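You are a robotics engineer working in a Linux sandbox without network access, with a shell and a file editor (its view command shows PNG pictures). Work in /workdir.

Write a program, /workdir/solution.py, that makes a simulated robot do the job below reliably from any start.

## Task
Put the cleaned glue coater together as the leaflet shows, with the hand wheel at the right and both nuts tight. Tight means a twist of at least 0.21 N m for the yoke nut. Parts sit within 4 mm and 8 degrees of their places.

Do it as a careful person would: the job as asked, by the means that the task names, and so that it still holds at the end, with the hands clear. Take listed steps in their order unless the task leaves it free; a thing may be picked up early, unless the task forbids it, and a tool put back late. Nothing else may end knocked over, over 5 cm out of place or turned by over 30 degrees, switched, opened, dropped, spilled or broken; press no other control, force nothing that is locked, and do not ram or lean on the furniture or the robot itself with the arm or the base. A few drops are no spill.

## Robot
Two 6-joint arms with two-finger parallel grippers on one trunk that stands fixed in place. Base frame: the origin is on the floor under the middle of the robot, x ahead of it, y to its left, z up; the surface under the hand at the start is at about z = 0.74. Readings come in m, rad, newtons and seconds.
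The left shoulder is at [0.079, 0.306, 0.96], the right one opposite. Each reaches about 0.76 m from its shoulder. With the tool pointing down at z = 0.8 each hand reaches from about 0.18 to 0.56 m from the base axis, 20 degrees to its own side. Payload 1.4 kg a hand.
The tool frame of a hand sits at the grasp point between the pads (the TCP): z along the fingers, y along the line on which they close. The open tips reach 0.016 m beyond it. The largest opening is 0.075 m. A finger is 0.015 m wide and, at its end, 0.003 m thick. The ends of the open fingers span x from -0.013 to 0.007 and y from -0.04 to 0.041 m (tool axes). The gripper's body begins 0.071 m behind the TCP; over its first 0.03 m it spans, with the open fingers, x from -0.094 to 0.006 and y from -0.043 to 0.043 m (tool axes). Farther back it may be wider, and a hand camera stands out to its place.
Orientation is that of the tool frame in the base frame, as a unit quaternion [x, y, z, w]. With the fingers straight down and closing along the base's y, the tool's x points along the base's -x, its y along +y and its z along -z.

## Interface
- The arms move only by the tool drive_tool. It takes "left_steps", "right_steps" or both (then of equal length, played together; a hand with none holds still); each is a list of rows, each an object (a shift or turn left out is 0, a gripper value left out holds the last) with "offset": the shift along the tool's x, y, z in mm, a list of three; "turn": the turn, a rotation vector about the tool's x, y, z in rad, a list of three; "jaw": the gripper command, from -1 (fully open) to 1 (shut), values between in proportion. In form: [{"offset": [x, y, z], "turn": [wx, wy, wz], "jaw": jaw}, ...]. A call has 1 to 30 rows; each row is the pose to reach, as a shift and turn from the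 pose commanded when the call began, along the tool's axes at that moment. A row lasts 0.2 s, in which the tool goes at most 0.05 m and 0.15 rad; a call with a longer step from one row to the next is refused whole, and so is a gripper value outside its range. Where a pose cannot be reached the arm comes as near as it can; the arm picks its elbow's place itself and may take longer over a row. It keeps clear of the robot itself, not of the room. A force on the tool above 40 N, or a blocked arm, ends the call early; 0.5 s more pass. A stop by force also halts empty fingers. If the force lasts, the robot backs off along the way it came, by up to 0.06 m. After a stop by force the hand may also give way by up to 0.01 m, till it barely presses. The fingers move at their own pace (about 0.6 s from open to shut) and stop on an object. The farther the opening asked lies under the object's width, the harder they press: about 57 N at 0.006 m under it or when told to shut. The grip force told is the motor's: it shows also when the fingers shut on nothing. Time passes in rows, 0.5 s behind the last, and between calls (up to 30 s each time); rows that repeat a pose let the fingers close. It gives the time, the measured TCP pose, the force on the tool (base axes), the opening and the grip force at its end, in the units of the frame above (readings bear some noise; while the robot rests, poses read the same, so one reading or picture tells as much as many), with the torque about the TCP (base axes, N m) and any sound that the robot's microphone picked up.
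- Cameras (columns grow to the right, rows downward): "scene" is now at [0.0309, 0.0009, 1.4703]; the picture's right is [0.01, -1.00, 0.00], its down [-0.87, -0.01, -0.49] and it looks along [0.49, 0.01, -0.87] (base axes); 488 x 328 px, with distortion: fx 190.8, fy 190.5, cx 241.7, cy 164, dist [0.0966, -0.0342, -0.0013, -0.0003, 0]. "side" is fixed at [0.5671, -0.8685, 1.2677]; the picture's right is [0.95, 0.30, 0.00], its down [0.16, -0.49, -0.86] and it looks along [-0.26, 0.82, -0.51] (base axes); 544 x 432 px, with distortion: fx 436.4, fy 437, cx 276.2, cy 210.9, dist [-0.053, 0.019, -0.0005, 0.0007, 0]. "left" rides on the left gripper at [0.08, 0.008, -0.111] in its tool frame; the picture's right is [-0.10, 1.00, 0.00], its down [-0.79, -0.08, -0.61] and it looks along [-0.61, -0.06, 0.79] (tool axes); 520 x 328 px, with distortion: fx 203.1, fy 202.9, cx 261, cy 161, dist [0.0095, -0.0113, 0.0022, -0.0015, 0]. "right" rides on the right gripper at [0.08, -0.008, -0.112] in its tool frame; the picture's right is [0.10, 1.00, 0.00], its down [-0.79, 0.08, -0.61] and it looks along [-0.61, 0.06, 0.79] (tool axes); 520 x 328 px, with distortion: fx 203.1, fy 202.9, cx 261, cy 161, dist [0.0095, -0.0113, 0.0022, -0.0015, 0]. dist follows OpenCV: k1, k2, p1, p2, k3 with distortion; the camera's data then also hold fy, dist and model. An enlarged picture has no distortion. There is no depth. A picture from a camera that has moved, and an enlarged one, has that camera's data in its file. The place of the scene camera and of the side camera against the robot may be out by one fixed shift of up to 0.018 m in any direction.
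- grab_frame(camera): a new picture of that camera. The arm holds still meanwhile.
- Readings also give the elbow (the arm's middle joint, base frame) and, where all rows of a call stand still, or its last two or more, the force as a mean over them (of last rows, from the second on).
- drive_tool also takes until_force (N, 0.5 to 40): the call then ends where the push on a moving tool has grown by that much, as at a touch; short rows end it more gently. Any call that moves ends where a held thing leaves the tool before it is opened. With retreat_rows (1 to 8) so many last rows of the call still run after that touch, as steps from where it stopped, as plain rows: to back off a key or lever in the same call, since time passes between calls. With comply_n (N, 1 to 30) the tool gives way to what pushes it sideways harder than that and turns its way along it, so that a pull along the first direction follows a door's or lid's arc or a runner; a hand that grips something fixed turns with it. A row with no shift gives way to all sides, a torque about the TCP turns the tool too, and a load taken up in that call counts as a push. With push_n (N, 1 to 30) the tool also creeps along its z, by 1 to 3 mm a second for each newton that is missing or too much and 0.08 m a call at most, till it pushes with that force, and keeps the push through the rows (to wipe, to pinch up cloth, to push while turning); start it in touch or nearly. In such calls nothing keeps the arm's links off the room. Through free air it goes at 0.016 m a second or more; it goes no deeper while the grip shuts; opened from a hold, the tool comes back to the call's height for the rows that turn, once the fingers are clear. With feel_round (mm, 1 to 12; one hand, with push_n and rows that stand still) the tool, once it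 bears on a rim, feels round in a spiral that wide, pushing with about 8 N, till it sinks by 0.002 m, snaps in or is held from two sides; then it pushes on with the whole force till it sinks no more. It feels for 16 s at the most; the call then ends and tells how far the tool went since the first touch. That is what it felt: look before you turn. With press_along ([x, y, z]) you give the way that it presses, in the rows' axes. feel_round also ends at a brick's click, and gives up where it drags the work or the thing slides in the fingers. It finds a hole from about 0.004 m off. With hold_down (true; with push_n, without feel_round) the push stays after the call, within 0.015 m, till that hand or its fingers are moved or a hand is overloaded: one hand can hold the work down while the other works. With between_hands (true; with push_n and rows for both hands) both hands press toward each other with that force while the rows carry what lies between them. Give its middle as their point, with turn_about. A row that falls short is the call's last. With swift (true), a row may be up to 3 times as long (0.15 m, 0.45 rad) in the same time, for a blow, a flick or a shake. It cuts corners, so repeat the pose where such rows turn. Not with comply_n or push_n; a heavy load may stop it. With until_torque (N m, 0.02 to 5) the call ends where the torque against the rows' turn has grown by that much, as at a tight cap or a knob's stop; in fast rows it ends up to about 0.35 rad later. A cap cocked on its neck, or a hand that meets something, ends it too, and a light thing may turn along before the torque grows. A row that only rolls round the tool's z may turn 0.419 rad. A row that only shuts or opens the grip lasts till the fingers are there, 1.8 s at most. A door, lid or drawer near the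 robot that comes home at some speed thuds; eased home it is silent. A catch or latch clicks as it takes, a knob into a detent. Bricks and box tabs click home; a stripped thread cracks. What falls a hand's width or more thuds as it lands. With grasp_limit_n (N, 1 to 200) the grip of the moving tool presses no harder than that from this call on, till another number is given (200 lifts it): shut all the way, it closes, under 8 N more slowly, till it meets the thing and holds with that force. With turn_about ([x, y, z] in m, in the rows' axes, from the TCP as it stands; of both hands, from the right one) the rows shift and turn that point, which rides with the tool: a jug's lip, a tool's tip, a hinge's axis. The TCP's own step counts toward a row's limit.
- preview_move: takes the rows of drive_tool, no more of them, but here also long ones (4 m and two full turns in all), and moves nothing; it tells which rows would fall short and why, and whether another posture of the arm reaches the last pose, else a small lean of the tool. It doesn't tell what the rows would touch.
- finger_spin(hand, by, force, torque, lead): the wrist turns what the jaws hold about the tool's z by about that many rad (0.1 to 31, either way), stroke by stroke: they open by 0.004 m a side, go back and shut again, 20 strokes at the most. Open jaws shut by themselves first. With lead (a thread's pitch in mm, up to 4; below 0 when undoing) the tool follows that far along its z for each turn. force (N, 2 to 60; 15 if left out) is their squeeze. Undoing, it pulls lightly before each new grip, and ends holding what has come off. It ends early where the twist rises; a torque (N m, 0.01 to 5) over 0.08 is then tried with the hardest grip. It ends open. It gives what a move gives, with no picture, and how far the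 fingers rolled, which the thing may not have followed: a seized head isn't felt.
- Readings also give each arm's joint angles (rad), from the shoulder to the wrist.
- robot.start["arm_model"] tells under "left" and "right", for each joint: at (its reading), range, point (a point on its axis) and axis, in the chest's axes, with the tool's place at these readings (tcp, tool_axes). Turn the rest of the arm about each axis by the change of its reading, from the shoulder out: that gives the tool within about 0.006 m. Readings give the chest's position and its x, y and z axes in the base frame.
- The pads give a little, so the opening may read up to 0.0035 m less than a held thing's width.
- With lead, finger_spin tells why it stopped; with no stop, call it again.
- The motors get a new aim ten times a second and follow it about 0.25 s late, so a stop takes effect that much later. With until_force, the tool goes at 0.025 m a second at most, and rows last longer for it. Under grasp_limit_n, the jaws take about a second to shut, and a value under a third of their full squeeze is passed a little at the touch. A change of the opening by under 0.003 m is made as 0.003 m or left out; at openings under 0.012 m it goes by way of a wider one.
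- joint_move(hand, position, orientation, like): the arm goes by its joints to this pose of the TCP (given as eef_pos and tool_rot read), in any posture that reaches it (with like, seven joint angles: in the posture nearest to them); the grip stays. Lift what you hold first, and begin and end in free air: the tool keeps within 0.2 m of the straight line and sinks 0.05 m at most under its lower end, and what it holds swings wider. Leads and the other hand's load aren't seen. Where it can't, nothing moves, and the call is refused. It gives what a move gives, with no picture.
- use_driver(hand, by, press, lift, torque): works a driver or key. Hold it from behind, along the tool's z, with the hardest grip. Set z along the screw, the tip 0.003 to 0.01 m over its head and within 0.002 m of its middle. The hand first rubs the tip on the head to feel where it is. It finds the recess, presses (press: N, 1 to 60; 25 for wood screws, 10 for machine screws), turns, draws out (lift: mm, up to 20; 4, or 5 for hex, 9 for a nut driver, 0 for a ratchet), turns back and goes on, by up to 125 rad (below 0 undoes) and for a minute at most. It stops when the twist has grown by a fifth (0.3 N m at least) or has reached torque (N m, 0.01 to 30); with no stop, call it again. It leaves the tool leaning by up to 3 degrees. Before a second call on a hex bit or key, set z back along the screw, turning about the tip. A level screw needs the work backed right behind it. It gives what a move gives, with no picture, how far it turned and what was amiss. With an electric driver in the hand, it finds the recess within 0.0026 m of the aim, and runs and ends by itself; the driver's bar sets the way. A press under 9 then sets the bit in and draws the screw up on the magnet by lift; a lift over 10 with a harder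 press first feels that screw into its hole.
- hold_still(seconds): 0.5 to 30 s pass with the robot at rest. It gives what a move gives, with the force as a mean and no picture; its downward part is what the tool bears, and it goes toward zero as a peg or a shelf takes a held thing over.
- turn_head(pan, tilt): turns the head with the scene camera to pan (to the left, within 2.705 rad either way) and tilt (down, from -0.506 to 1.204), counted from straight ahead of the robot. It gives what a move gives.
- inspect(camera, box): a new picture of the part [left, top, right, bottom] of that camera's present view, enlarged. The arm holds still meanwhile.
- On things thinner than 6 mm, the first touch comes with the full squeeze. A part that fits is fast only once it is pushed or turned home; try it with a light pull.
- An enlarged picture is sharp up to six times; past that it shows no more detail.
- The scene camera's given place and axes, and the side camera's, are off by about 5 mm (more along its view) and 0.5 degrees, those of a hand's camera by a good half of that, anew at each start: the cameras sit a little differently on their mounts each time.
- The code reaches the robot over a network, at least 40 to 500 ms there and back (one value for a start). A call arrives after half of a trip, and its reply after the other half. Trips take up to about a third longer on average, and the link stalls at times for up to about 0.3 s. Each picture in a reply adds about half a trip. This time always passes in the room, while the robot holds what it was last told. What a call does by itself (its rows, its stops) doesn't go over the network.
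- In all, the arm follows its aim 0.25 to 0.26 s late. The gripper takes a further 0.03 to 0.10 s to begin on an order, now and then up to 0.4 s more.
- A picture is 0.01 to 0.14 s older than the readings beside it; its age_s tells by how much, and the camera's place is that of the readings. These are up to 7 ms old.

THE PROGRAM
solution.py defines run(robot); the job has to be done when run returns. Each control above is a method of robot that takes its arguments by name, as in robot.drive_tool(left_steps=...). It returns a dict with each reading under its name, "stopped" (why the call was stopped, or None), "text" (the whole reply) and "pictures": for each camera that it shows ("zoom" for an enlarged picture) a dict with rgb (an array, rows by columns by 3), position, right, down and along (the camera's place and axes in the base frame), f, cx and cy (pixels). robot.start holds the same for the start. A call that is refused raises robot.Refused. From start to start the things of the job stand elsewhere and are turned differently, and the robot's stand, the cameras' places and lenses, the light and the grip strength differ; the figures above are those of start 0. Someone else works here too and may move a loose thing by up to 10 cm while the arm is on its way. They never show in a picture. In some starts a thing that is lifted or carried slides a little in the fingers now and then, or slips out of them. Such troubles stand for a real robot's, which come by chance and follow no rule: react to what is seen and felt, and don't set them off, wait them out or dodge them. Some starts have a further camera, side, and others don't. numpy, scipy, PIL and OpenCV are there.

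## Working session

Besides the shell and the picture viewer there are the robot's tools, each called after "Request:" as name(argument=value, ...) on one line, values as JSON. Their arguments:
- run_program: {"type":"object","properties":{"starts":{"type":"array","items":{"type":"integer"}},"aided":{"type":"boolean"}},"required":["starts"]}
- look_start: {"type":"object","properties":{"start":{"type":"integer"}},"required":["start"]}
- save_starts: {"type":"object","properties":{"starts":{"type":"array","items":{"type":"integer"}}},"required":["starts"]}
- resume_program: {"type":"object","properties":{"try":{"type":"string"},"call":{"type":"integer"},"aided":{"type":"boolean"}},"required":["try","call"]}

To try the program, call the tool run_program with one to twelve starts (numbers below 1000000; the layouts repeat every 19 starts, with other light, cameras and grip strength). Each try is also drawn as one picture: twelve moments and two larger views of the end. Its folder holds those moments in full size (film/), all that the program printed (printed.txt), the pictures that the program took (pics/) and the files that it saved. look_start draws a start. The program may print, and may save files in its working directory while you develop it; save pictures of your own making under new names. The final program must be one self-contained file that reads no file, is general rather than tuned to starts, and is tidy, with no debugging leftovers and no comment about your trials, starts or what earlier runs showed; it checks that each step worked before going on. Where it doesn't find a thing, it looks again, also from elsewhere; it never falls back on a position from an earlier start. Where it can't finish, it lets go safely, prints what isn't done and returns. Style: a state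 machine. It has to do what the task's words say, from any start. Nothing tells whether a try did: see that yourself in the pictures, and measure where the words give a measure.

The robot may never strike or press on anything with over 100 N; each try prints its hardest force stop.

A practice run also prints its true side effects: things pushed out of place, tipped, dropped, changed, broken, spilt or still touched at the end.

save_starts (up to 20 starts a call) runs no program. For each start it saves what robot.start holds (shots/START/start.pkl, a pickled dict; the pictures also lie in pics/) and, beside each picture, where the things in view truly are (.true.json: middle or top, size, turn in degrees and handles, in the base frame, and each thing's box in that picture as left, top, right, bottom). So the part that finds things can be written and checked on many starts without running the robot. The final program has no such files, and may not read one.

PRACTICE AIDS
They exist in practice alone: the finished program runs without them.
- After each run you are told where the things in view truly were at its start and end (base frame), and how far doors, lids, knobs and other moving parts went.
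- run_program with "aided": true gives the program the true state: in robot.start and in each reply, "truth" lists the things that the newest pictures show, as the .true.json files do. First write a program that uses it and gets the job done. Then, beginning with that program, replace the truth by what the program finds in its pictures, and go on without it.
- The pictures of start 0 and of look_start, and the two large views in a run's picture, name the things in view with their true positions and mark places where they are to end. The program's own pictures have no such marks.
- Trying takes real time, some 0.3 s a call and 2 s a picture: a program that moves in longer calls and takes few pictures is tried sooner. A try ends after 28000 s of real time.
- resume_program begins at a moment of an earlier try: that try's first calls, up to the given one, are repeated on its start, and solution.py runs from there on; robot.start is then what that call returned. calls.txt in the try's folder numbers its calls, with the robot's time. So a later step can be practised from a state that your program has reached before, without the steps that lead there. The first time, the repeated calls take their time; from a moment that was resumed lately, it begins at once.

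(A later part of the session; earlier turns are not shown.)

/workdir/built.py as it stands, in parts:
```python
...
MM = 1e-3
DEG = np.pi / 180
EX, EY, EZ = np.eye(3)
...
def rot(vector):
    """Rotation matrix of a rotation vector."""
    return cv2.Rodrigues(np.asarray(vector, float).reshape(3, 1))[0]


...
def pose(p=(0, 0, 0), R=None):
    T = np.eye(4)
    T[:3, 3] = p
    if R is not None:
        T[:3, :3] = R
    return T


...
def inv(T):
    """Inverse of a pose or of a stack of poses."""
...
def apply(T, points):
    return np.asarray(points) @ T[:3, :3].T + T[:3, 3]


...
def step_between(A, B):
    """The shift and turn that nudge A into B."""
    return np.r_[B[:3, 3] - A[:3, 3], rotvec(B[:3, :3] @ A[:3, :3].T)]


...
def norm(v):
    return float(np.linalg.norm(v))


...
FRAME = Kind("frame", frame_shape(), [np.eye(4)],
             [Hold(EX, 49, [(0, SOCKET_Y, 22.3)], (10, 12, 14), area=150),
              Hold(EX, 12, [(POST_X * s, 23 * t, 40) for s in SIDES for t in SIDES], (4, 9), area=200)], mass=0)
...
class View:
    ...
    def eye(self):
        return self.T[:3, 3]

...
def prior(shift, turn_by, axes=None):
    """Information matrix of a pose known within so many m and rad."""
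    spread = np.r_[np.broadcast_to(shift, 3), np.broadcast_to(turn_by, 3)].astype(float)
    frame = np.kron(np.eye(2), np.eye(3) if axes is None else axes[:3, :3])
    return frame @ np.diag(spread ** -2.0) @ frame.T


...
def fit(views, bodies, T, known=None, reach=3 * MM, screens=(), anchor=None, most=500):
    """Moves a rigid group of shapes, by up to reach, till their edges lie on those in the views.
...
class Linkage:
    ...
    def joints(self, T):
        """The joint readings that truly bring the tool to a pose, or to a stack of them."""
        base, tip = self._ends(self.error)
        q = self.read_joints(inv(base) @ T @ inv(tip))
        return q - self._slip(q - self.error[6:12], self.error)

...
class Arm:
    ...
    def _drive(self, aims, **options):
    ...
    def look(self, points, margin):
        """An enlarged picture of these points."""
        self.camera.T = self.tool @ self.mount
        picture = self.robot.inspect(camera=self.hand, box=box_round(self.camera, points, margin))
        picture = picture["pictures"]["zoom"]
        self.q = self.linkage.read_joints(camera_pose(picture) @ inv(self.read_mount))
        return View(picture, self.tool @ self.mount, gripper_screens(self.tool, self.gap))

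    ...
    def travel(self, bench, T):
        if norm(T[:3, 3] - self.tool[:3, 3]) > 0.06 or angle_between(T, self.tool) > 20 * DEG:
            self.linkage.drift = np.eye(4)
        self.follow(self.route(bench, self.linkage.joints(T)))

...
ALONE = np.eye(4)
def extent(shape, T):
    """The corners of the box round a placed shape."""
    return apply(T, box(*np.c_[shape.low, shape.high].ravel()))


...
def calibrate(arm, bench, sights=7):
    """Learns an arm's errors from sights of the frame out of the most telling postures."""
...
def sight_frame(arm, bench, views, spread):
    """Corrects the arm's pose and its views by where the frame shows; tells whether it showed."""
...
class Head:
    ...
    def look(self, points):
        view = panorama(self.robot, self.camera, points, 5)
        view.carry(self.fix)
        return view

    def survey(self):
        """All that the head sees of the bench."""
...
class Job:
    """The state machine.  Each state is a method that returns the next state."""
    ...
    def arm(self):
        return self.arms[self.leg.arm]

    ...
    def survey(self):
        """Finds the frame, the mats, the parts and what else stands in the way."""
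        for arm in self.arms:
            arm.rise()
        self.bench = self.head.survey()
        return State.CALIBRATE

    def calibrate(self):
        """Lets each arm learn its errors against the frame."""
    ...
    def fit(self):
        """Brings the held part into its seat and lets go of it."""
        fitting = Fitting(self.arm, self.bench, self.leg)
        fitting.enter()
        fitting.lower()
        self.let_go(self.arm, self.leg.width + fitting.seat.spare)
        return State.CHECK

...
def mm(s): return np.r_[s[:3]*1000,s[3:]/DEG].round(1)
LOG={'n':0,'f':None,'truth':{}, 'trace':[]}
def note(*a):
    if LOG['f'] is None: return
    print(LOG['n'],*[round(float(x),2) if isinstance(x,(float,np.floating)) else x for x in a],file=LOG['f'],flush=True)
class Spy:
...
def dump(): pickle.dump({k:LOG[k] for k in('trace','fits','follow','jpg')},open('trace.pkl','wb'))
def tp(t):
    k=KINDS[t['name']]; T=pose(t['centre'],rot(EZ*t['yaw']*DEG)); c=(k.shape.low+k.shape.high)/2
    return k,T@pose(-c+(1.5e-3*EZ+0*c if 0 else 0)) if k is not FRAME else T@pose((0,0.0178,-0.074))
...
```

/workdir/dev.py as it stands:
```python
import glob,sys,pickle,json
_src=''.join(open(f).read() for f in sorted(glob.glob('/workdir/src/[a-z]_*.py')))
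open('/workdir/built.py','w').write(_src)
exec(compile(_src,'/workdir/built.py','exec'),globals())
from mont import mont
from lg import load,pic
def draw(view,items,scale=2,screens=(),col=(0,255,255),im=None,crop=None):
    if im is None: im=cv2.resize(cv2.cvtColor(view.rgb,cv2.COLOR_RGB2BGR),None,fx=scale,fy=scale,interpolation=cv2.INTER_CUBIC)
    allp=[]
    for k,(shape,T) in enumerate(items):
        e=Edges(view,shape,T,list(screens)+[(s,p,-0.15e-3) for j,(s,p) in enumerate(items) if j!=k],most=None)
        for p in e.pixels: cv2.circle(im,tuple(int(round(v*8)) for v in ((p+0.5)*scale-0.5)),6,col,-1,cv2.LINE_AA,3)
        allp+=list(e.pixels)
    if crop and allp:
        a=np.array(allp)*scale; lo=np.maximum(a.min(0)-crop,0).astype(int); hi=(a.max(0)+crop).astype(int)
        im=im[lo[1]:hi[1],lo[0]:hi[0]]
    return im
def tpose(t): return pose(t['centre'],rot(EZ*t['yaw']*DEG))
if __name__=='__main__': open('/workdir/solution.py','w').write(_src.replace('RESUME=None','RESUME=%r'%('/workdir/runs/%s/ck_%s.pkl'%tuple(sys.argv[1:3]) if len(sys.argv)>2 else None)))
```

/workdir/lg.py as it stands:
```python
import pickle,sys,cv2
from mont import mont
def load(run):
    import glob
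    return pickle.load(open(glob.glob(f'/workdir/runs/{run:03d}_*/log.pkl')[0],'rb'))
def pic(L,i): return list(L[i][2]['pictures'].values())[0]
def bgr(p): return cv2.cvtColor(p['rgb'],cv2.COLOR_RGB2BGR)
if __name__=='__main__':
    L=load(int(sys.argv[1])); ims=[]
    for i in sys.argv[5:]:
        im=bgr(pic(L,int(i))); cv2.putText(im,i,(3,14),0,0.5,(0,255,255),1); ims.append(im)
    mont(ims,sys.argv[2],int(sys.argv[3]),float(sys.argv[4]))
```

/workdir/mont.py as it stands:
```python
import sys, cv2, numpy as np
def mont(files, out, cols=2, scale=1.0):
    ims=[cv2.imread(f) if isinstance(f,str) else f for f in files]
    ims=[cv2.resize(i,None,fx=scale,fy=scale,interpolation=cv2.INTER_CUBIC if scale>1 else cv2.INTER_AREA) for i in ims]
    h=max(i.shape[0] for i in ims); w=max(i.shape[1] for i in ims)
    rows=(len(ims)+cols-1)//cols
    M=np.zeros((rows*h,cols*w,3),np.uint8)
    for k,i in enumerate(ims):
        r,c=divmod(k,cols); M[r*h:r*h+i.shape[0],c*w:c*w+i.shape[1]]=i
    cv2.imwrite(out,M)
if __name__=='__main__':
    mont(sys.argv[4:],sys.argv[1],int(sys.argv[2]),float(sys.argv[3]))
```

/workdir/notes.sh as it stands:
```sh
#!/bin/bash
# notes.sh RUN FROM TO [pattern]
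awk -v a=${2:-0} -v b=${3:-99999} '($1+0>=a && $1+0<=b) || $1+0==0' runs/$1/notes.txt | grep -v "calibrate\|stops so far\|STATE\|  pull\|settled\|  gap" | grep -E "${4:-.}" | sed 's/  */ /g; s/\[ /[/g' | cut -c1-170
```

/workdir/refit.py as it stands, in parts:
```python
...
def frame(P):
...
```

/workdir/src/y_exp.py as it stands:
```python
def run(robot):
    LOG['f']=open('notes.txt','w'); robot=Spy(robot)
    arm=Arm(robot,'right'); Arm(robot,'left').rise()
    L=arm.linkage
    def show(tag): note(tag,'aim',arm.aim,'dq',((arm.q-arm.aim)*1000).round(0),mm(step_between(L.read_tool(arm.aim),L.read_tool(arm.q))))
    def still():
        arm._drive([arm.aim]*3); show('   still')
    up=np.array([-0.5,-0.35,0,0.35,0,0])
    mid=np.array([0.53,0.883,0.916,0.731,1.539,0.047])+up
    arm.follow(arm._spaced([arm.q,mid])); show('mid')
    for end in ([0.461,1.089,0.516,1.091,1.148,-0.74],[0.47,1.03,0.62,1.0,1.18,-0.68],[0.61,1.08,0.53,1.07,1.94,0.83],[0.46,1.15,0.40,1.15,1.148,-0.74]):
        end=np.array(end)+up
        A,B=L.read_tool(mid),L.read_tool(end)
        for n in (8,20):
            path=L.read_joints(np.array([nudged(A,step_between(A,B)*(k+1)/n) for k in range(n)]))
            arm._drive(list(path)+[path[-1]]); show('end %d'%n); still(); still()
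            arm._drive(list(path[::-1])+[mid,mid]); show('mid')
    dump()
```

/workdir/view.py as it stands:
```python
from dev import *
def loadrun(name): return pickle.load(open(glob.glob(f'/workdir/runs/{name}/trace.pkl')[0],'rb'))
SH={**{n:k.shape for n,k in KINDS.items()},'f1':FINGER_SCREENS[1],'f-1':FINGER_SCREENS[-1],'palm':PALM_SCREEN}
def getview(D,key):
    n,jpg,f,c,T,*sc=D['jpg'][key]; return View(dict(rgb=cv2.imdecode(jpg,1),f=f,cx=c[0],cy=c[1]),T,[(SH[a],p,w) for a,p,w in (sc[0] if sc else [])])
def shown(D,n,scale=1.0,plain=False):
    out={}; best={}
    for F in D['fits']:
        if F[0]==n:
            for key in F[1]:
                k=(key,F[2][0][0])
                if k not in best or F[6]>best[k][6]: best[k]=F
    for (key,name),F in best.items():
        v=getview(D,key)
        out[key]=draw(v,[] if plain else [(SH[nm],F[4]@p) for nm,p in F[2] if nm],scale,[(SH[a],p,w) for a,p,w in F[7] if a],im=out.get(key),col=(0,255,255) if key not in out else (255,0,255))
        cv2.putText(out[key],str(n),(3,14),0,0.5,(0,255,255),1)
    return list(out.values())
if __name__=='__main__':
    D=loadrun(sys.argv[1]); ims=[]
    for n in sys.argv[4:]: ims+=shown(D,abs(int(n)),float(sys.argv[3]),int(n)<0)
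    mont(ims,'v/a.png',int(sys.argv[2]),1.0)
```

```bash
cd /workdir; ./notes.sh 026_start27
```

```text
4 mid aim [0.026 0.552 0.9 1.068 1.527 0.037] dq [4. -20. 4. 18. 5. 5.] [-6.5 1.4 6.3 -0.1 0.1 -0.1]
5 end 8 aim [-0.039 0.739 0.516 1.441 1.148 -0.74 ] dq [8. -23. 23. -113. 13. 14.] [20.4 1.5 13.2 -0.5 -6.1 -0.5]
6 still aim [-0.039 0.739 0.516 1.441 1.148 -0.74 ] dq [6. -22. 15. -115. 11. 9.] [21.8 0.7 15.5 -0.6 -6.8 -0.4]
7 still aim [-0.039 0.739 0.516 1.441 1.148 -0.74 ] dq [6. -22. 13. -115. 11. 9.] [21.9 0.7 16.2 -0.6 -6.9 -0.4]
8 mid aim [0.03 0.533 0.916 1.081 1.539 0.047] dq [-7. 32. -29. 22. -12. -10.] [1.9 -1.8 -7.5 0.2 1.4 0.5]
9 end 20 aim [-0.039 0.739 0.516 1.441 1.148 -0.74 ] dq [6. -25. 39. -108. 13. 10.] [17.8 0.5 8.8 -0.6 -5.1 -0.5]
10 still aim [-0.039 0.739 0.516 1.441 1.148 -0.74 ] dq [6. -25. 29. -108. 11. 9.] [18.7 0.8 11.9 -0.5 -5.7 -0.4]
11 still aim [-0.039 0.739 0.516 1.441 1.148 -0.74 ] dq [6. -25. 29. -108. 11. 9.] [18.7 0.8 11.9 -0.5 -5.7 -0.4]
12 mid aim [0.03 0.533 0.916 1.081 1.539 0.047] dq [-4. 20. 11. 5. -5. -7.] [-0.8 -1.5 -13.6 -0. 2. 0.3]
13 end 8 aim [-0.03 0.68 0.62 1.35 1.18 -0.68] dq [7. -19. 24. -22. 17. 17.] [0.1 1.2 2.9 -0.4 -0.6 -0.9]
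14 still aim [-0.03 0.68 0.62 1.35 1.18 -0.68] dq [7. -19. 19. -18. 16. 10.] [-0.1 1.1 4.1 -0.6 -0.8 -0.5]
15 still aim [-0.03 0.68 0.62 1.35 1.18 -0.68] dq [7. -19. 19. -18. 16. 10.] [-0.1 1.1 4.1 -0.6 -0.8 -0.5]
16 mid aim [0.03 0.533 0.916 1.081 1.539 0.047] dq [-7. 32. -19. 19. -10. -17.] [1.3 -2.5 -10.6 -0.1 1.8 0.7]
17 end 20 aim [-0.03 0.68 0.62 1.35 1.18 -0.68] dq [6. -22. 19. -17. 14. 12.] [-0.7 1. 5.5 -0.4 -0.9 -0.6]
18 still aim [-0.03 0.68 0.62 1.35 1.18 -0.68] dq [6. -22. 17. -15. 14. 10.] [-0.9 1. 5.9 -0.5 -0.9 -0.5]
19 still aim [-0.03 0.68 0.62 1.35 1.18 -0.68] dq [6. -22. 17. -15. 14. 10.] [-0.9 1. 5.9 -0.5 -0.9 -0.5]
20 mid aim [0.03 0.533 0.916 1.081 1.539 0.047] dq [-7. 26. -1. 10. -12. -10.] [0.2 -1.9 -12.9 0.2 2. 0.5]
21 end 8 aim [0.11 0.73 0.53 1.42 1.94 0.83] dq [-9. -23. 30. -87. -15. -17.] [14. -1. 9.2 0.8 -4.2 0.7]
22 still aim [0.11 0.73 0.53 1.42 1.94 0.83] dq [-7. -18. 6. -83. -10. -10.] [15.9 -0.4 14.1 0.8 -5.2 0.3]
23 still aim [0.11 0.73 0.53 1.42 1.94 0.83] dq [-7. -18. 6. -83. -10. -10.] [15.9 -0.4 14.1 0.8 -5.2 0.3]
24 mid aim [0.03 0.533 0.916 1.081 1.539 0.047] dq [7. 22. -7. 13. 7. 12.] [-0.1 2.8 -9.3 0. 1.6 -0.4]
25 end 20 aim [0.11 0.73 0.53 1.42 1.94 0.83] dq [-7. -34. 29. -92. -13. -11.] [14.1 -0.1 15.4 0.9 -5.3 0.5]
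26 still aim [0.11 0.73 0.53 1.42 1.94 0.83] dq [-5. -21. 11. -92. -10. -6.] [17.2 0.9 14.9 1. -5.7 0.3]
27 still aim [0.11 0.73 0.53 1.42 1.94 0.83] dq [-5. -21. 11. -92. -10. -6.] [17.2 0.9 14.9 1. -5.7 0.3]
28 mid aim [0.03 0.533 0.916 1.081 1.539 0.047] dq [7. 22. 2. 12. 11. 14.] [-1.1 2.2 -12.2 -0.1 2.1 -0.6]
29 end 8 aim [-0.04 0.8 0.4 1.5 1.148 -0.74 ] dq [7. -48. 59. -191. 14. 16.] [31.9 0.5 22.7 -0.6 -9.9 -0.7]
30 still aim [-0.04 0.8 0.4 1.5 1.148 -0.74 ] dq [7. -37. 59. -222. 11. 10.] [40. 0.6 20.8 -0.7 -11.2 -0.4]
31 still aim [-0.04 0.8 0.4 1.5 1.148 -0.74 ] dq [7. -37. 76. -222. 11. 10.] [38.7 0.6 15.3 -0.7 -10.2 -0.4]
32 mid aim [0.03 0.533 0.916 1.081 1.539 0.047] dq [-6. 29. -36. 24. -14. -12.] [2.1 -1.1 -4. 0.2 1. 0.7]
33 end 20 aim [-0.04 0.8 0.4 1.5 1.148 -0.74 ] dq [7. -6. -25. -233. 14. 12.] [51.3 -0.2 33.7 -0.9 -14.8 -0.6]
34 still aim [-0.04 0.8 0.4 1.5 1.148 -0.74 ] dq [7. 8. 71. -219. 11. 9.] [43.2 0.5 -6.4 -0.6 -7.8 -0.3]
35 still aim [-0.04 0.8 0.4 1.5 1.148 -0.74 ] dq [7. 8. 71. -219. 11. 9.] [43.2 0.5 -6.4 -0.6 -7.8 -0.3]
36 mid aim [0.03 0.533 0.916 1.081 1.539 0.047] dq [-7. 27. -5. 10. -7. -9.] [0.9 -2.7 -12. -0. 1.8 0.3]
```

```bash
cd /workdir; rm src/y_exp.py; OMP_NUM_THREADS=1 python3 - <<'E'
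from view import *
rows=[]
for s in (11,18,4,21,27):
    D=loadrun(f'025_start{s}')
    for n,hand,q0,path,aim,q,lag,held,y,free,push in D['follow']:
        if free and aim is not None: rows.append(np.r_[s,n,aim,(q-aim)*1000,(q-path[-1])*1000])
    del D
r=np.array(rows); print(len(r))
for lo,hi in zip([0,.55,.6,.65,.7,.8,1,1.5],[.55,.6,.65,.7,.8,1,1.5,3.2]):
    m=(r[:,4]>=lo)&(r[:,4]<hi)
    if m.any(): print(lo,hi,m.sum(),'q-aim min',r[m,8:14].min(0).round(),'max',r[m,8:14].max(0).round(),'rms path',np.sqrt((r[m,14:]**2).mean(0)).round())
bad=r[np.abs(r[:,8:14]).max(1)>45]
print(bad[:,:14].round(2)[:30])
E
```

```text
2021
0 0.55 9 q-aim min [ -4. -48.  -3. -79. -26.  -6.] max [ 6. 41. 59.  8. 10. 13.] rms path [ 2. 17. 23. 24.  6.  2.]
0.55 0.6 3 q-aim min [  3.  27. -27. -17.   5.   5.] max [ 7. 48. 11.  8.  9. 10.] rms path [ 2. 18. 17. 25.  1.  3.]
0.6 0.65 6 q-aim min [ -6. -25. -20. -26.   5.  -8.] max [ 5. 42. 24. 14. 15. 10.] rms path [ 5. 14. 19.  9.  4.  8.]
0.65 0.7 29 q-aim min [ -5. -38. -32. -40. -23.  -7.] max [ 7. 45. 54. 29. 19. 17.] rms path [ 2.  8. 13. 10.  3.  3.]
0.7 0.8 33 q-aim min [ -9. -27. -40. -25. -19. -15.] max [ 6. 35. 39. 22. 17. 13.] rms path [ 4.  6. 13. 13.  4.  3.]
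0.8 1 312 q-aim min [-10. -37. -37. -31. -27. -17.] max [10. 49. 57. 38. 20. 16.] rms path [3. 7. 9. 7. 4. 3.]
1 1.5 827 q-aim min [-10. -31. -29. -57. -42. -21.] max [10. 64. 44. 49. 30. 17.] rms path [3. 5. 7. 7. 4. 4.]
1.5 3.2 802 q-aim min [-13. -27. -23. -30. -25. -26.] max [13. 46. 40. 40. 35. 18.] rms path [3. 7. 5. 6. 4. 5.]
[[  11.    247.      0.49    0.51    1.87    0.47    1.47    0.55   -0.15   45.12   -3.54    8.12   -1.69   -1.54]
 [  11.    996.     -0.27    1.06    0.86    1.01    1.49    1.31    2.16   49.25   12.96   -5.48    9.91   -2.03]
 [  18.    367.      1.03    0.88    1.03    0.92    2.     -1.94    2.46   49.07  -18.79   17.54  -28.42   -1.48]
 [  18.    368.      1.03    0.87    1.04    0.92    2.     -1.94    2.46   51.28  -23.89   19.51  -28.42   -1.48]
 [  18.    485.      1.02    0.83    1.19    0.5     2.39    0.99    8.38   41.96  -21.31   49.43    7.24   11.64]
 [  18.    550.     -0.14    0.78    1.27    1.19    1.41   -1.79   -2.18   50.21   29.57  -32.04   -4.54    2.46]
 [  18.    552.      0.6     0.56    1.24    1.13    1.38   -1.17    1.11   51.52   -6.63   20.72    6.53   -6.63]
 [  18.    656.     -0.2     0.77    1.32    0.74    1.62    1.3     2.51   45.06   35.48   -8.8     6.79    1.9 ]
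 [  18.    903.      1.04    0.95    1.06    0.92    2.03   -1.93    0.17    4.61  -10.9   -45.39   -9.76  -11.57]
 [  18.    905.      1.04    0.95    1.04    0.92    2.01   -1.94    0.17    4.61    2.56  -45.39    4.1    -3.09]
 [  18.    919.      1.04    0.95    1.04    0.92    2.03   -1.93    2.93   -0.22    8.99  -49.67  -23.9   -15.45]
 [  18.    920.      1.04    0.98    1.03    0.92    2.04   -1.93    2.93  -28.08   22.9   -51.93  -24.98  -15.45]
 [  18.    928.      1.04    0.95    1.05    0.91    2.     -1.93    1.52    4.06    2.1   -45.31   20.1    -3.79]
 [  18.    941.      1.04    0.97    1.06    0.89    2.02   -1.92    0.87  -25.09   14.99  -49.91   -4.91  -17.76]
 [  18.    943.      1.04    0.94    1.08    0.88    2.04   -1.93    2.87    0.07   -4.5   -48.91  -12.86   -5.57]
 [  18.    948.      1.04    0.94    1.08    0.9     2.04   -1.94    2.68    1.76   -2.97  -45.43  -35.33   -5.33]
 [  18.    949.      1.04    0.94    1.08    0.9     2.05   -1.94    2.68    1.76   -2.97  -45.57  -39.15   -5.33]
 [  18.    963.      1.04    0.94    1.08    0.89    1.99   -1.94   -0.58    5.91   -6.63  -47.11   21.41    8.71]
 [  18.    965.      1.04    0.94    1.08    0.89    2.02   -1.93   -0.58    3.91   -6.63  -46.11   -3.96   -2.3 ]
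 [  18.    977.      1.04    0.97    1.06    0.89    2.04   -1.94    1.96  -27.34   18.49  -54.35  -33.88   -3.95]
 [  18.    998.      1.03    0.91    1.11    0.88    1.99   -1.94    3.59   31.47  -14.26  -56.83   21.66   -3.23]
 [  18.    999.      1.04    0.9     1.08    0.88    2.01   -1.94   -0.41   31.21    9.01  -50.83   -2.29   -3.23]
 [  18.   1000.      1.04    0.93    1.09    0.88    2.01   -1.94   -0.03    6.28   -3.63  -50.83   -4.29   -3.23]
 [  18.   1012.      1.03    0.91    1.09    0.88    1.99   -1.93    4.07   32.16   -9.81  -48.81   19.81  -13.74]
 [  18.   1013.      1.03    0.93    1.06    0.88    2.01   -1.94    4.07    5.31   21.35  -50.81   -2.82   -6.21]
 [  18.   1014.      1.03    0.93    1.06    0.88    2.01   -1.93    3.07    5.31   23.45  -46.81   -2.82  -13.74]
 [  18.   1018.      1.04    0.95    1.1     0.88    2.03   -1.93   -0.88  -23.73   -9.03  -54.74  -31.54  -17.47]
 [  18.   1019.      1.04    0.92    1.08    0.88    2.04   -1.92   -0.07   -0.78    6.69  -54.74  -36.58  -19.95]
 [  18.   1020.      1.04    0.95    1.08    0.88    2.04   -1.92   -1.56  -25.55    6.69  -54.74  -39.61  -21.43]
 [  18.   1146.      0.84    0.66    1.25    1.11    1.97   -0.93   -5.43   45.01  -15.66    9.89  -17.92   16.65]]
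```

```bash
cd /workdir; ./notes.sh 025_start11 529 812 | grep -v "frame 0\|grip 0" | head -60; ./notes.sh 025_start11 529 560 | head
```

```text
529 TRUE upper bearing [78. -0. 98.] -180.0 0
529 TRUE upper bearing [-78. -0. 98.] 0.0 0
529 PLAN sleeve 1 left 16.0 -3.13 1.39 0.19
531 take sleeve 0.88 [0.4 0.4 1. 0. 1. 0. ]
546 peck [0. 0.] [-0.597 1.057 3.786] [1.119 0.001 -1.284]
552 peck [-0.258 -0.236] [0.692 0.312 6.223] [0.587 -0.975 -1.248]
560 peck [0.061 0.697] [0.634 0.54 3.06 ] [0.349 0.493 -2.1 ]
566 peck [0.639 -0.833] [1.367 -0.426 3.671] [0.953 -0.479 -1.993]
574 catch [-2.5 -0. ] [0. 0.] [-0.996 1.097 -3.102]
577 depth [0.266 0.89 -1.254] [0.4 0.3 -0.3]
583 peck [1.181 0.751] [2.664 -1.309 3.111] [1.61 0.8 -2.128]
591 peck [-0.364 -1.352] [0.11 -1.603 4.194] [0.144 -1. -2.789]
594 depth [2.62 -0.258 -1.387] [0. -0.1 0.1]
598 peck [-0.645 1.243] [-0.218 1.023 3.819] [0.002 1.821 -2.046]
604 peck [1.315 -0.481] [1.505 -0.246 4.202] [0.589 -1.742 -2.882]
607 depth [3.179 -0.322 -0.992] [0. 0. -0.2]
613 catch [2.5 0. ] [0. 0.] [0.923 0.179 -1.817]
621 peck [0.594 1.268] [-0.004 1.409 4.97 ] [0.066 1.454 -2.401]
627 peck [0.418 -1.336] [1.167 -1.018 3.998] [-0.058 -0.61 -2.799]
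630 depth [2.655 0.246 -1.302] [-0. -0.1 0.1]
637 peck [-1.211 0.703] [-0.987 1.155 3.295] [-0.988 0.779 -2.509]
640 depth [1.281 1.522 -1.292] [0. -0.1 0.2]
646 peck [1.367 0.3 ] [1.613 0.58 4.783] [1.301 0.02 -1.563]
656 catch [-2.5 -0. ] [0. 0.] [0.997 -1.796 -2.393]
660 peck [-0.179 1.388] [-0.029 0.899 3.479] [0.697 0.696 -2.537]
663 depth [1.699 0.378 -1.536] [-0.1 -0.3 -0.1]
669 peck [1.07 -0.903] [0.888 -0.932 3.229] [1.485 -0.916 -2.384]
673 peck [-1.399 -0.057] [-1.393 0.3 2.791] [-0.646 -0.415 -2.978]
676 depth [1.271 0.3 -1.444] [-0.3 -0.2 0.1]
684 peck [0.993 0.987] [0.869 0.451 4.067] [1.827 -0.188 -2.672]
687 depth [2.612 -0.111 -1.425] [-0.1 -0.1 0.1]
694 catch [2.5 0. ] [0. 0.] [1.057 -0.436 -2.234]
700 peck [-0.896 1.076] [-0.295 1.396 3.418] [0.028 -0.001 -2.708]
703 depth [1.585 0.424 -1.178] [-0.2 -0.2 0. ]
709 peck [1.387 -0.188] [2.034 -0.651 3.282] [1.089 -0.657 -2.113]
715 peck [-1.15 -0.799] [-1.187 -0.815 3.158] [-0.313 -1.4 -2.274]
718 peck [0.308 1.366] [-0.041 1.054 3.269] [0.01 0.922 -2.767]
721 depth [1.454 0.585 -1.347] [-0.1 -0.1 -0.3]
722 TROUBLE the sleeve does not go in
728 set down [-1. -1. -1. -0.1 0.5 -0.1]
748 PLAN sleeve 1 left 16.0 -3.23 5.0 5.1
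751 take sleeve 0.9 [0.4 2.8 1.9 -0.6 -0.2 0.1]
766 peck [0. 0.] [-0.457 1.156 3.239] [1.234 -1.171 -1.035]
772 peck [-0.258 -0.236] [0.706 0.331 3.494] [1.006 -0.914 -1.228]
780 peck [0.061 0.697] [0.002 1.591 1.291] [0.263 -0.098 -1.826]
786 peck [0.639 -0.833] [1.157 -0.657 4.145] [1.921 -0.852 -1.769]
796 catch [-2.5 -0. ] [0. 0.] [-0.739 -1.084 -10.261]
799 depth [0.846 -0.641 -9.182] [-0.1 0.3 -0. ]
809 CHECK sleeve 0.74 815.45 [0.8 0.9 0.4 -0.5 -2.2 -0.5] 0.35
810 TRUE spring sleeve [-78. 1. 111.] -16.0 0
810 PLAN sleeve 1 right 16.0 -4.94 35.53 35.1
529 TRUE upper bearing [78. -0. 98.] -180.0 0
529 TRUE upper bearing [-78. -0. 98.] 0.0 0
529 PLAN sleeve 1 left 16.0 -3.13 1.39 0.19
531 take sleeve 0.88 [0.4 0.4 1. 0. 1. 0. ]
535 grip 0.69 359.59 [-2.2 0.2 -0.1 -0.8 2.1 0. ]
537 grip 0.63 301.45 [-0. -0. 0.1 -0.3 0. 0. ]
538 frame 0.65 [1.3 0.1 -1.3 -0.3 0.1 0.2]
540 grip 0.69 282.36 [-0.2 -0.2 0.1 0.5 -0.5 0. ]
541 frame 0.63 [-0.1 0.3 -0.1 0.1 0. 0.1]
546 peck [0. 0.] [-0.597 1.057 3.786] [1.119 0.001 -1.284]
```

```bash
cd /workdir; cat > tru.py <<'E'
from view import *
D=loadrun(sys.argv[1]); a,b=int(sys.argv[2]),int(sys.argv[3]); names=sys.argv[4:]
F=None
for k,(name,kw,r) in enumerate(D['trace'][:b]):
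    for t in r.get('truth') or []:
        if t['name']=='coater frame': F=tp(t)[1]
    if k+1>=a and name=='inspect':
        print(k+1,*[(t['name'][:6],(apply(inv(F),np.array(t['centre']))*1000).round(1),t['tilt']) for t in r['truth'] if any(n in t['name'] for n in names) and norm(apply(inv(F),np.array(t['centre']))[:2])<0.13])
print(t)
E
OMP_NUM_THREADS=1 python3 tru.py 025_start11 538 640 sleeve upper | sed 's/array//g' | uniq -f1 | head -30; OMP_NUM_THREADS=1 python3 view.py 025_start11 3 0.9 540 593 595 606 629 675 798
```

```text
538 ('upper ', ([78.3, -0.2, 98. ]), 0) ('spring', ([-78.7,  -0.4, 152. ]), 1) ('upper ', ([-77.7,  -0.4,  98. ]), 0)
540 ('upper ', ([78.3, -0.2, 98. ]), 0) ('spring', ([-76.7,   0.5, 130. ]), 1) ('upper ', ([-77.7,  -0.4,  98. ]), 0)
554 ('upper ', ([78.3, -0.2, 98. ]), 0) ('spring', ([-74.7,   0.5, 130. ]), 1) ('upper ', ([-77.7,  -0.4,  98. ]), 0)
568 ('upper ', ([78.3, -0.2, 98. ]), 0) ('spring', ([-74.7,   1.5, 130. ]), 0) ('upper ', ([-77.7,  -0.4,  98. ]), 0)
569 ('upper ', ([78.3, -0.2, 98. ]), 0) ('spring', ([-74.7,   0.5, 131. ]), 0) ('upper ', ([-77.7,  -0.4,  98. ]), 0)
576 ('upper ', ([78.3, -0.2, 98. ]), 0) ('spring', ([-77.7,   1.6, 121. ]), 1) ('upper ', ([-77.7,  -0.4,  98. ]), 0)
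585 ('upper ', ([78.3, -0.2, 98. ]), 0) ('spring', ([-74.7,   0.5, 130. ]), 0) ('upper ', ([-77.7,  -0.4,  98. ]), 0)
586 ('upper ', ([78.3, -0.2, 98. ]), 0) ('spring', ([-74.7,   0.5, 131. ]), 0) ('upper ', ([-77.7,  -0.4,  98. ]), 0)
593 ('upper ', ([78.3, -0.2, 98. ]), 0) ('spring', ([-75.7,   0.5, 121. ]), 0) ('upper ', ([-77.7,  -0.4,  98. ]), 0)
600 ('upper ', ([78.3, -0.2, 98. ]), 0) ('spring', ([-76.7,   2.5, 129. ]), 0) ('upper ', ([-77.7,  -0.4,  98. ]), 0)
606 ('upper ', ([78.3, -0.2, 98. ]), 0) ('spring', ([-74.7,   0.5, 121. ]), 0) ('upper ', ([-77.7,  -0.4,  98. ]), 0)
615 ('upper ', ([78.3,  0.8, 98. ]), 0) ('spring', ([-75.7,   0.5, 129. ]), 0) ('upper ', ([-77.7,  -0.4,  98. ]), 0)
629 ('upper ', ([78.3,  0.8, 98. ]), 0) ('spring', ([-75.7,   1.5, 121. ]), 0) ('upper ', ([-77.7,  -0.4,  98. ]), 0)
632 ('upper ', ([78.3,  0.8, 98. ]), 0) ('spring', ([-74.7,   1.5, 129. ]), 0) ('upper ', ([-77.7,  -0.4,  98. ]), 0)
633 ('upper ', ([78.3,  0.8, 98. ]), 0) ('spring', ([-74.7,   1.5, 130. ]), 0) ('upper ', ([-77.7,  -0.4,  98. ]), 0)
639 ('upper ', ([78.3,  0.8, 98. ]), 0) ('spring', ([-76.7,   2.5, 121. ]), 0) ('upper ', ([-77.7,  -0.4,  98. ]), 0)
{'name': 'yoke nut', 'centre': [0.538, -0.195, 0.757], 'size': [0.03, 0.03, 0.016], 'yaw': 30.0, 'tilt': 0, 'foot_top_z': [0.749, 0.765]}
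```

View /workdir/v/a.png

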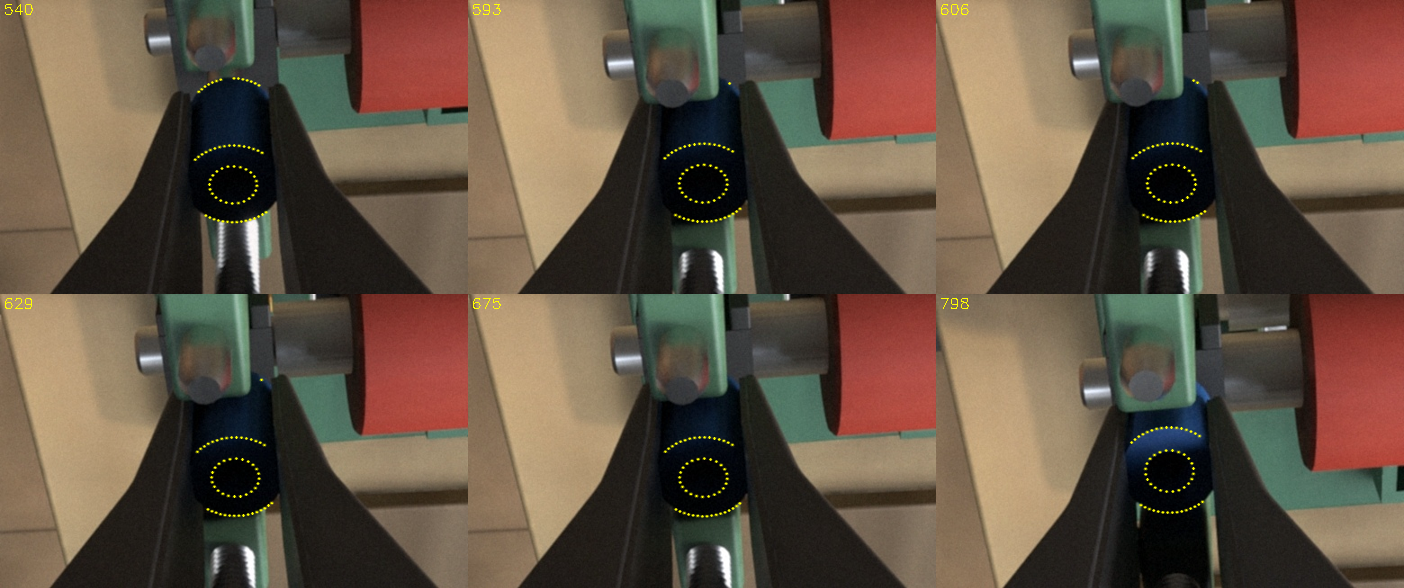

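```bash
cd /workdir; cat > src/y_exp.py <<'E'
def run(robot):
    LOG['f']=open('notes.txt','w'); robot=Spy(robot)
    job=Job(robot); job.survey(); bench=job.bench; arm=job.arms[1]
    calibrate(arm,bench,4); L=arm.linkage
    top=bench.frame.place+np.array([-0.07,0,0.2])
    T=pose(top,rot(EZ*-0.5)@rot(EY*(np.pi-0.3)))
    arm.travel(bench,T); views=[]; sight_frame(arm,bench,views,3*MM)
    out=[]
    def sight(j,d):
        v=arm.look(extent(FRAME.shape,bench.frame.T),0)
        f=fit([v],[(FRAME.shape,ALONE)],bench.frame.T,prior(4*MM,1*DEG),8*MM)
        true=bench.frame.T@inv(f.T)@arm.tool
        out.append((j,d,arm.aim.copy(),arm.q.copy(),L.joints(true),true,arm.tool,np.linalg.inv(f.information)))
        note(j,d,round(f.share,2),'q-q0',((arm.q-out[0][3])*1000).round(1),'true-read',((L.joints(true)-arm.q)*1000).round(1),mm(step_between(arm.tool,true)))
    sight(-1,0); base=arm.aim.copy()
    for j in range(6):
        for d in (60,0,-20,-40,-60,0,20,40,60,0) if j else (40,20,10,0,-10,-20,-40,-20,-10,0,10,20,40,0):
            goal=base+np.eye(6)[j]*d*1e-3*(0.7 if j in(1,2) else 1)
            arm._drive(list(np.linspace(arm.aim,goal,4)[1:])+[goal]); sight(j,d)
    pickle.dump(out,open('play.pkl','wb')); dump()
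E
OMP_NUM_THREADS=1 python3 dev.py
```

```text
(no output)
```

Request:
run_program(starts=[11,18], aided=true)

```text
start 11: the program ran to its end; ended at 207 s after 167 calls; force stops 0; side effects: none; picture: runs/027_start11/film.png
truly, at the start (base frame, m): coater frame middle [0.499, 0.113, 0.814], turned -1.0 degrees; glue trough middle [0.324, 0.551, 0.757], turned 3.0 degrees; feed table middle [0.301, 0.294, 0.773], turned 98.0 degrees; steel roller middle [0.43, 0.382, 0.777], turned -90.0 degrees; rubber roller middle [0.51, 0.393, 0.777], turned -90.0 degrees; yoke middle [0.584, 0.383, 0.761], turned -90.0 degrees; lower bearing middle [0.3, -0.164, 0.757], turned -178.0 degrees; middle bearing middle [0.588, -0.322, 0.77], turned 36.0 degrees; upper bearing middle [0.396, -0.348, 0.759], turned 128.0 degrees; spring sleeve middle [0.289, -0.075, 0.759], turned -49.0 degrees; lower bearing middle [0.439, -0.076, 0.757], turned -44.0 degrees; middle bearing middle [0.331, -0.331, 0.77], turned -35.0 degrees; upper bearing middle [0.419, -0.253, 0.761], turned -153.0 degrees; spring sleeve middle [0.475, -0.231, 0.759], turned -135.0 degrees; yoke nut middle [0.705, -0.155, 0.748], turned 88.0 degrees; yoke nut middle [0.538, -0.195, 0.757], turned 30.0 degrees
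truly, at the end (base frame, m): coater frame middle [0.499, 0.113, 0.814], turned -1.0 degrees; glue trough middle [0.324, 0.551, 0.757], turned 3.0 degrees; feed table middle [0.301, 0.294, 0.773], turned 98.0 degrees; steel roller middle [0.43, 0.382, 0.777], turned -90.0 degrees; rubber roller middle [0.51, 0.393, 0.777], turned -90.0 degrees; yoke middle [0.584, 0.383, 0.761], turned -90.0 degrees; lower bearing middle [0.3, -0.164, 0.757], turned -178.0 degrees; middle bearing middle [0.588, -0.322, 0.77], turned 36.0 degrees; upper bearing middle [0.396, -0.348, 0.759], turned 128.0 degrees; spring sleeve middle [0.289, -0.075, 0.759], turned -49.0 degrees; lower bearing middle [0.439, -0.076, 0.757], turned -44.0 degrees; middle bearing middle [0.331, -0.331, 0.77], turned -35.0 degrees; upper bearing middle [0.419, -0.253, 0.761], turned -153.0 degrees; spring sleeve middle [0.475, -0.231, 0.759], turned -135.0 degrees; yoke nut middle [0.705, -0.155, 0.748], turned 88.0 degrees; yoke nut middle [0.538, -0.195, 0.757], turned 30.0 degrees

start 18: the program ran to its end; ended at 213 s after 165 calls; force stops 0; side effects: none; picture: runs/027_start18/film.png
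truly, at the start (base frame, m): coater frame middle [0.556, 0.047, 0.814], turned -99.0 degrees; glue trough middle [0.371, 0.407, 0.76], turned 38.0 degrees; feed table middle [0.371, 0.203, 0.773], turned -100.0 degrees; steel roller middle [0.476, 0.354, 0.777], turned -90.0 degrees; rubber roller middle [0.556, 0.365, 0.777], turned -90.0 degrees; yoke middle [0.63, 0.355, 0.761], turned -90.0 degrees; lower bearing middle [0.517, -0.394, 0.755], turned -128.0 degrees; middle bearing middle [0.473, -0.202, 0.77], turned -174.0 degrees; upper bearing middle [0.368, -0.175, 0.761], turned -98.0 degrees; spring sleeve middle [0.339, -0.399, 0.75], turned -92.0 degrees; lower bearing middle [0.534, -0.098, 0.757], turned -82.0 degrees; middle bearing middle [0.43, -0.201, 0.77], turned -146.0 degrees; upper bearing middle [0.492, -0.251, 0.761], turned 147.0 degrees; spring sleeve middle [0.507, -0.298, 0.759], turned -138.0 degrees; yoke nut middle [0.601, -0.232, 0.757], turned 117.0 degrees; yoke nut middle [0.611, -0.356, 0.757], turned -125.0 degrees
truly, at the end (base frame, m): coater frame middle [0.556, 0.047, 0.814], turned -99.0 degrees; glue trough middle [0.371, 0.407, 0.76], turned 38.0 degrees; feed table middle [0.371, 0.203, 0.773], turned -100.0 degrees; steel roller middle [0.476, 0.354, 0.777], turned -90.0 degrees; rubber roller middle [0.556, 0.365, 0.777], turned -90.0 degrees; yoke middle [0.63, 0.355, 0.761], turned -90.0 degrees; lower bearing middle [0.517, -0.394, 0.755], turned -128.0 degrees; middle bearing middle [0.473, -0.202, 0.77], turned -174.0 degrees; upper bearing middle [0.368, -0.175, 0.761], turned -98.0 degrees; spring sleeve middle [0.339, -0.399, 0.75], turned -92.0 degrees; lower bearing middle [0.534, -0.098, 0.757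], turned -82.0 degrees; middle bearing middle [0.43, -0.201, 0.77], turned -146.0 degrees; upper bearing middle [0.492, -0.251, 0.761], turned 147.0 degrees; spring sleeve middle [0.507, -0.298, 0.759], turned -138.0 degrees; yoke nut middle [0.601, -0.232, 0.757], turned 117.0 degrees; yoke nut middle [0.611, -0.356, 0.757], turned -125.0 degrees
```

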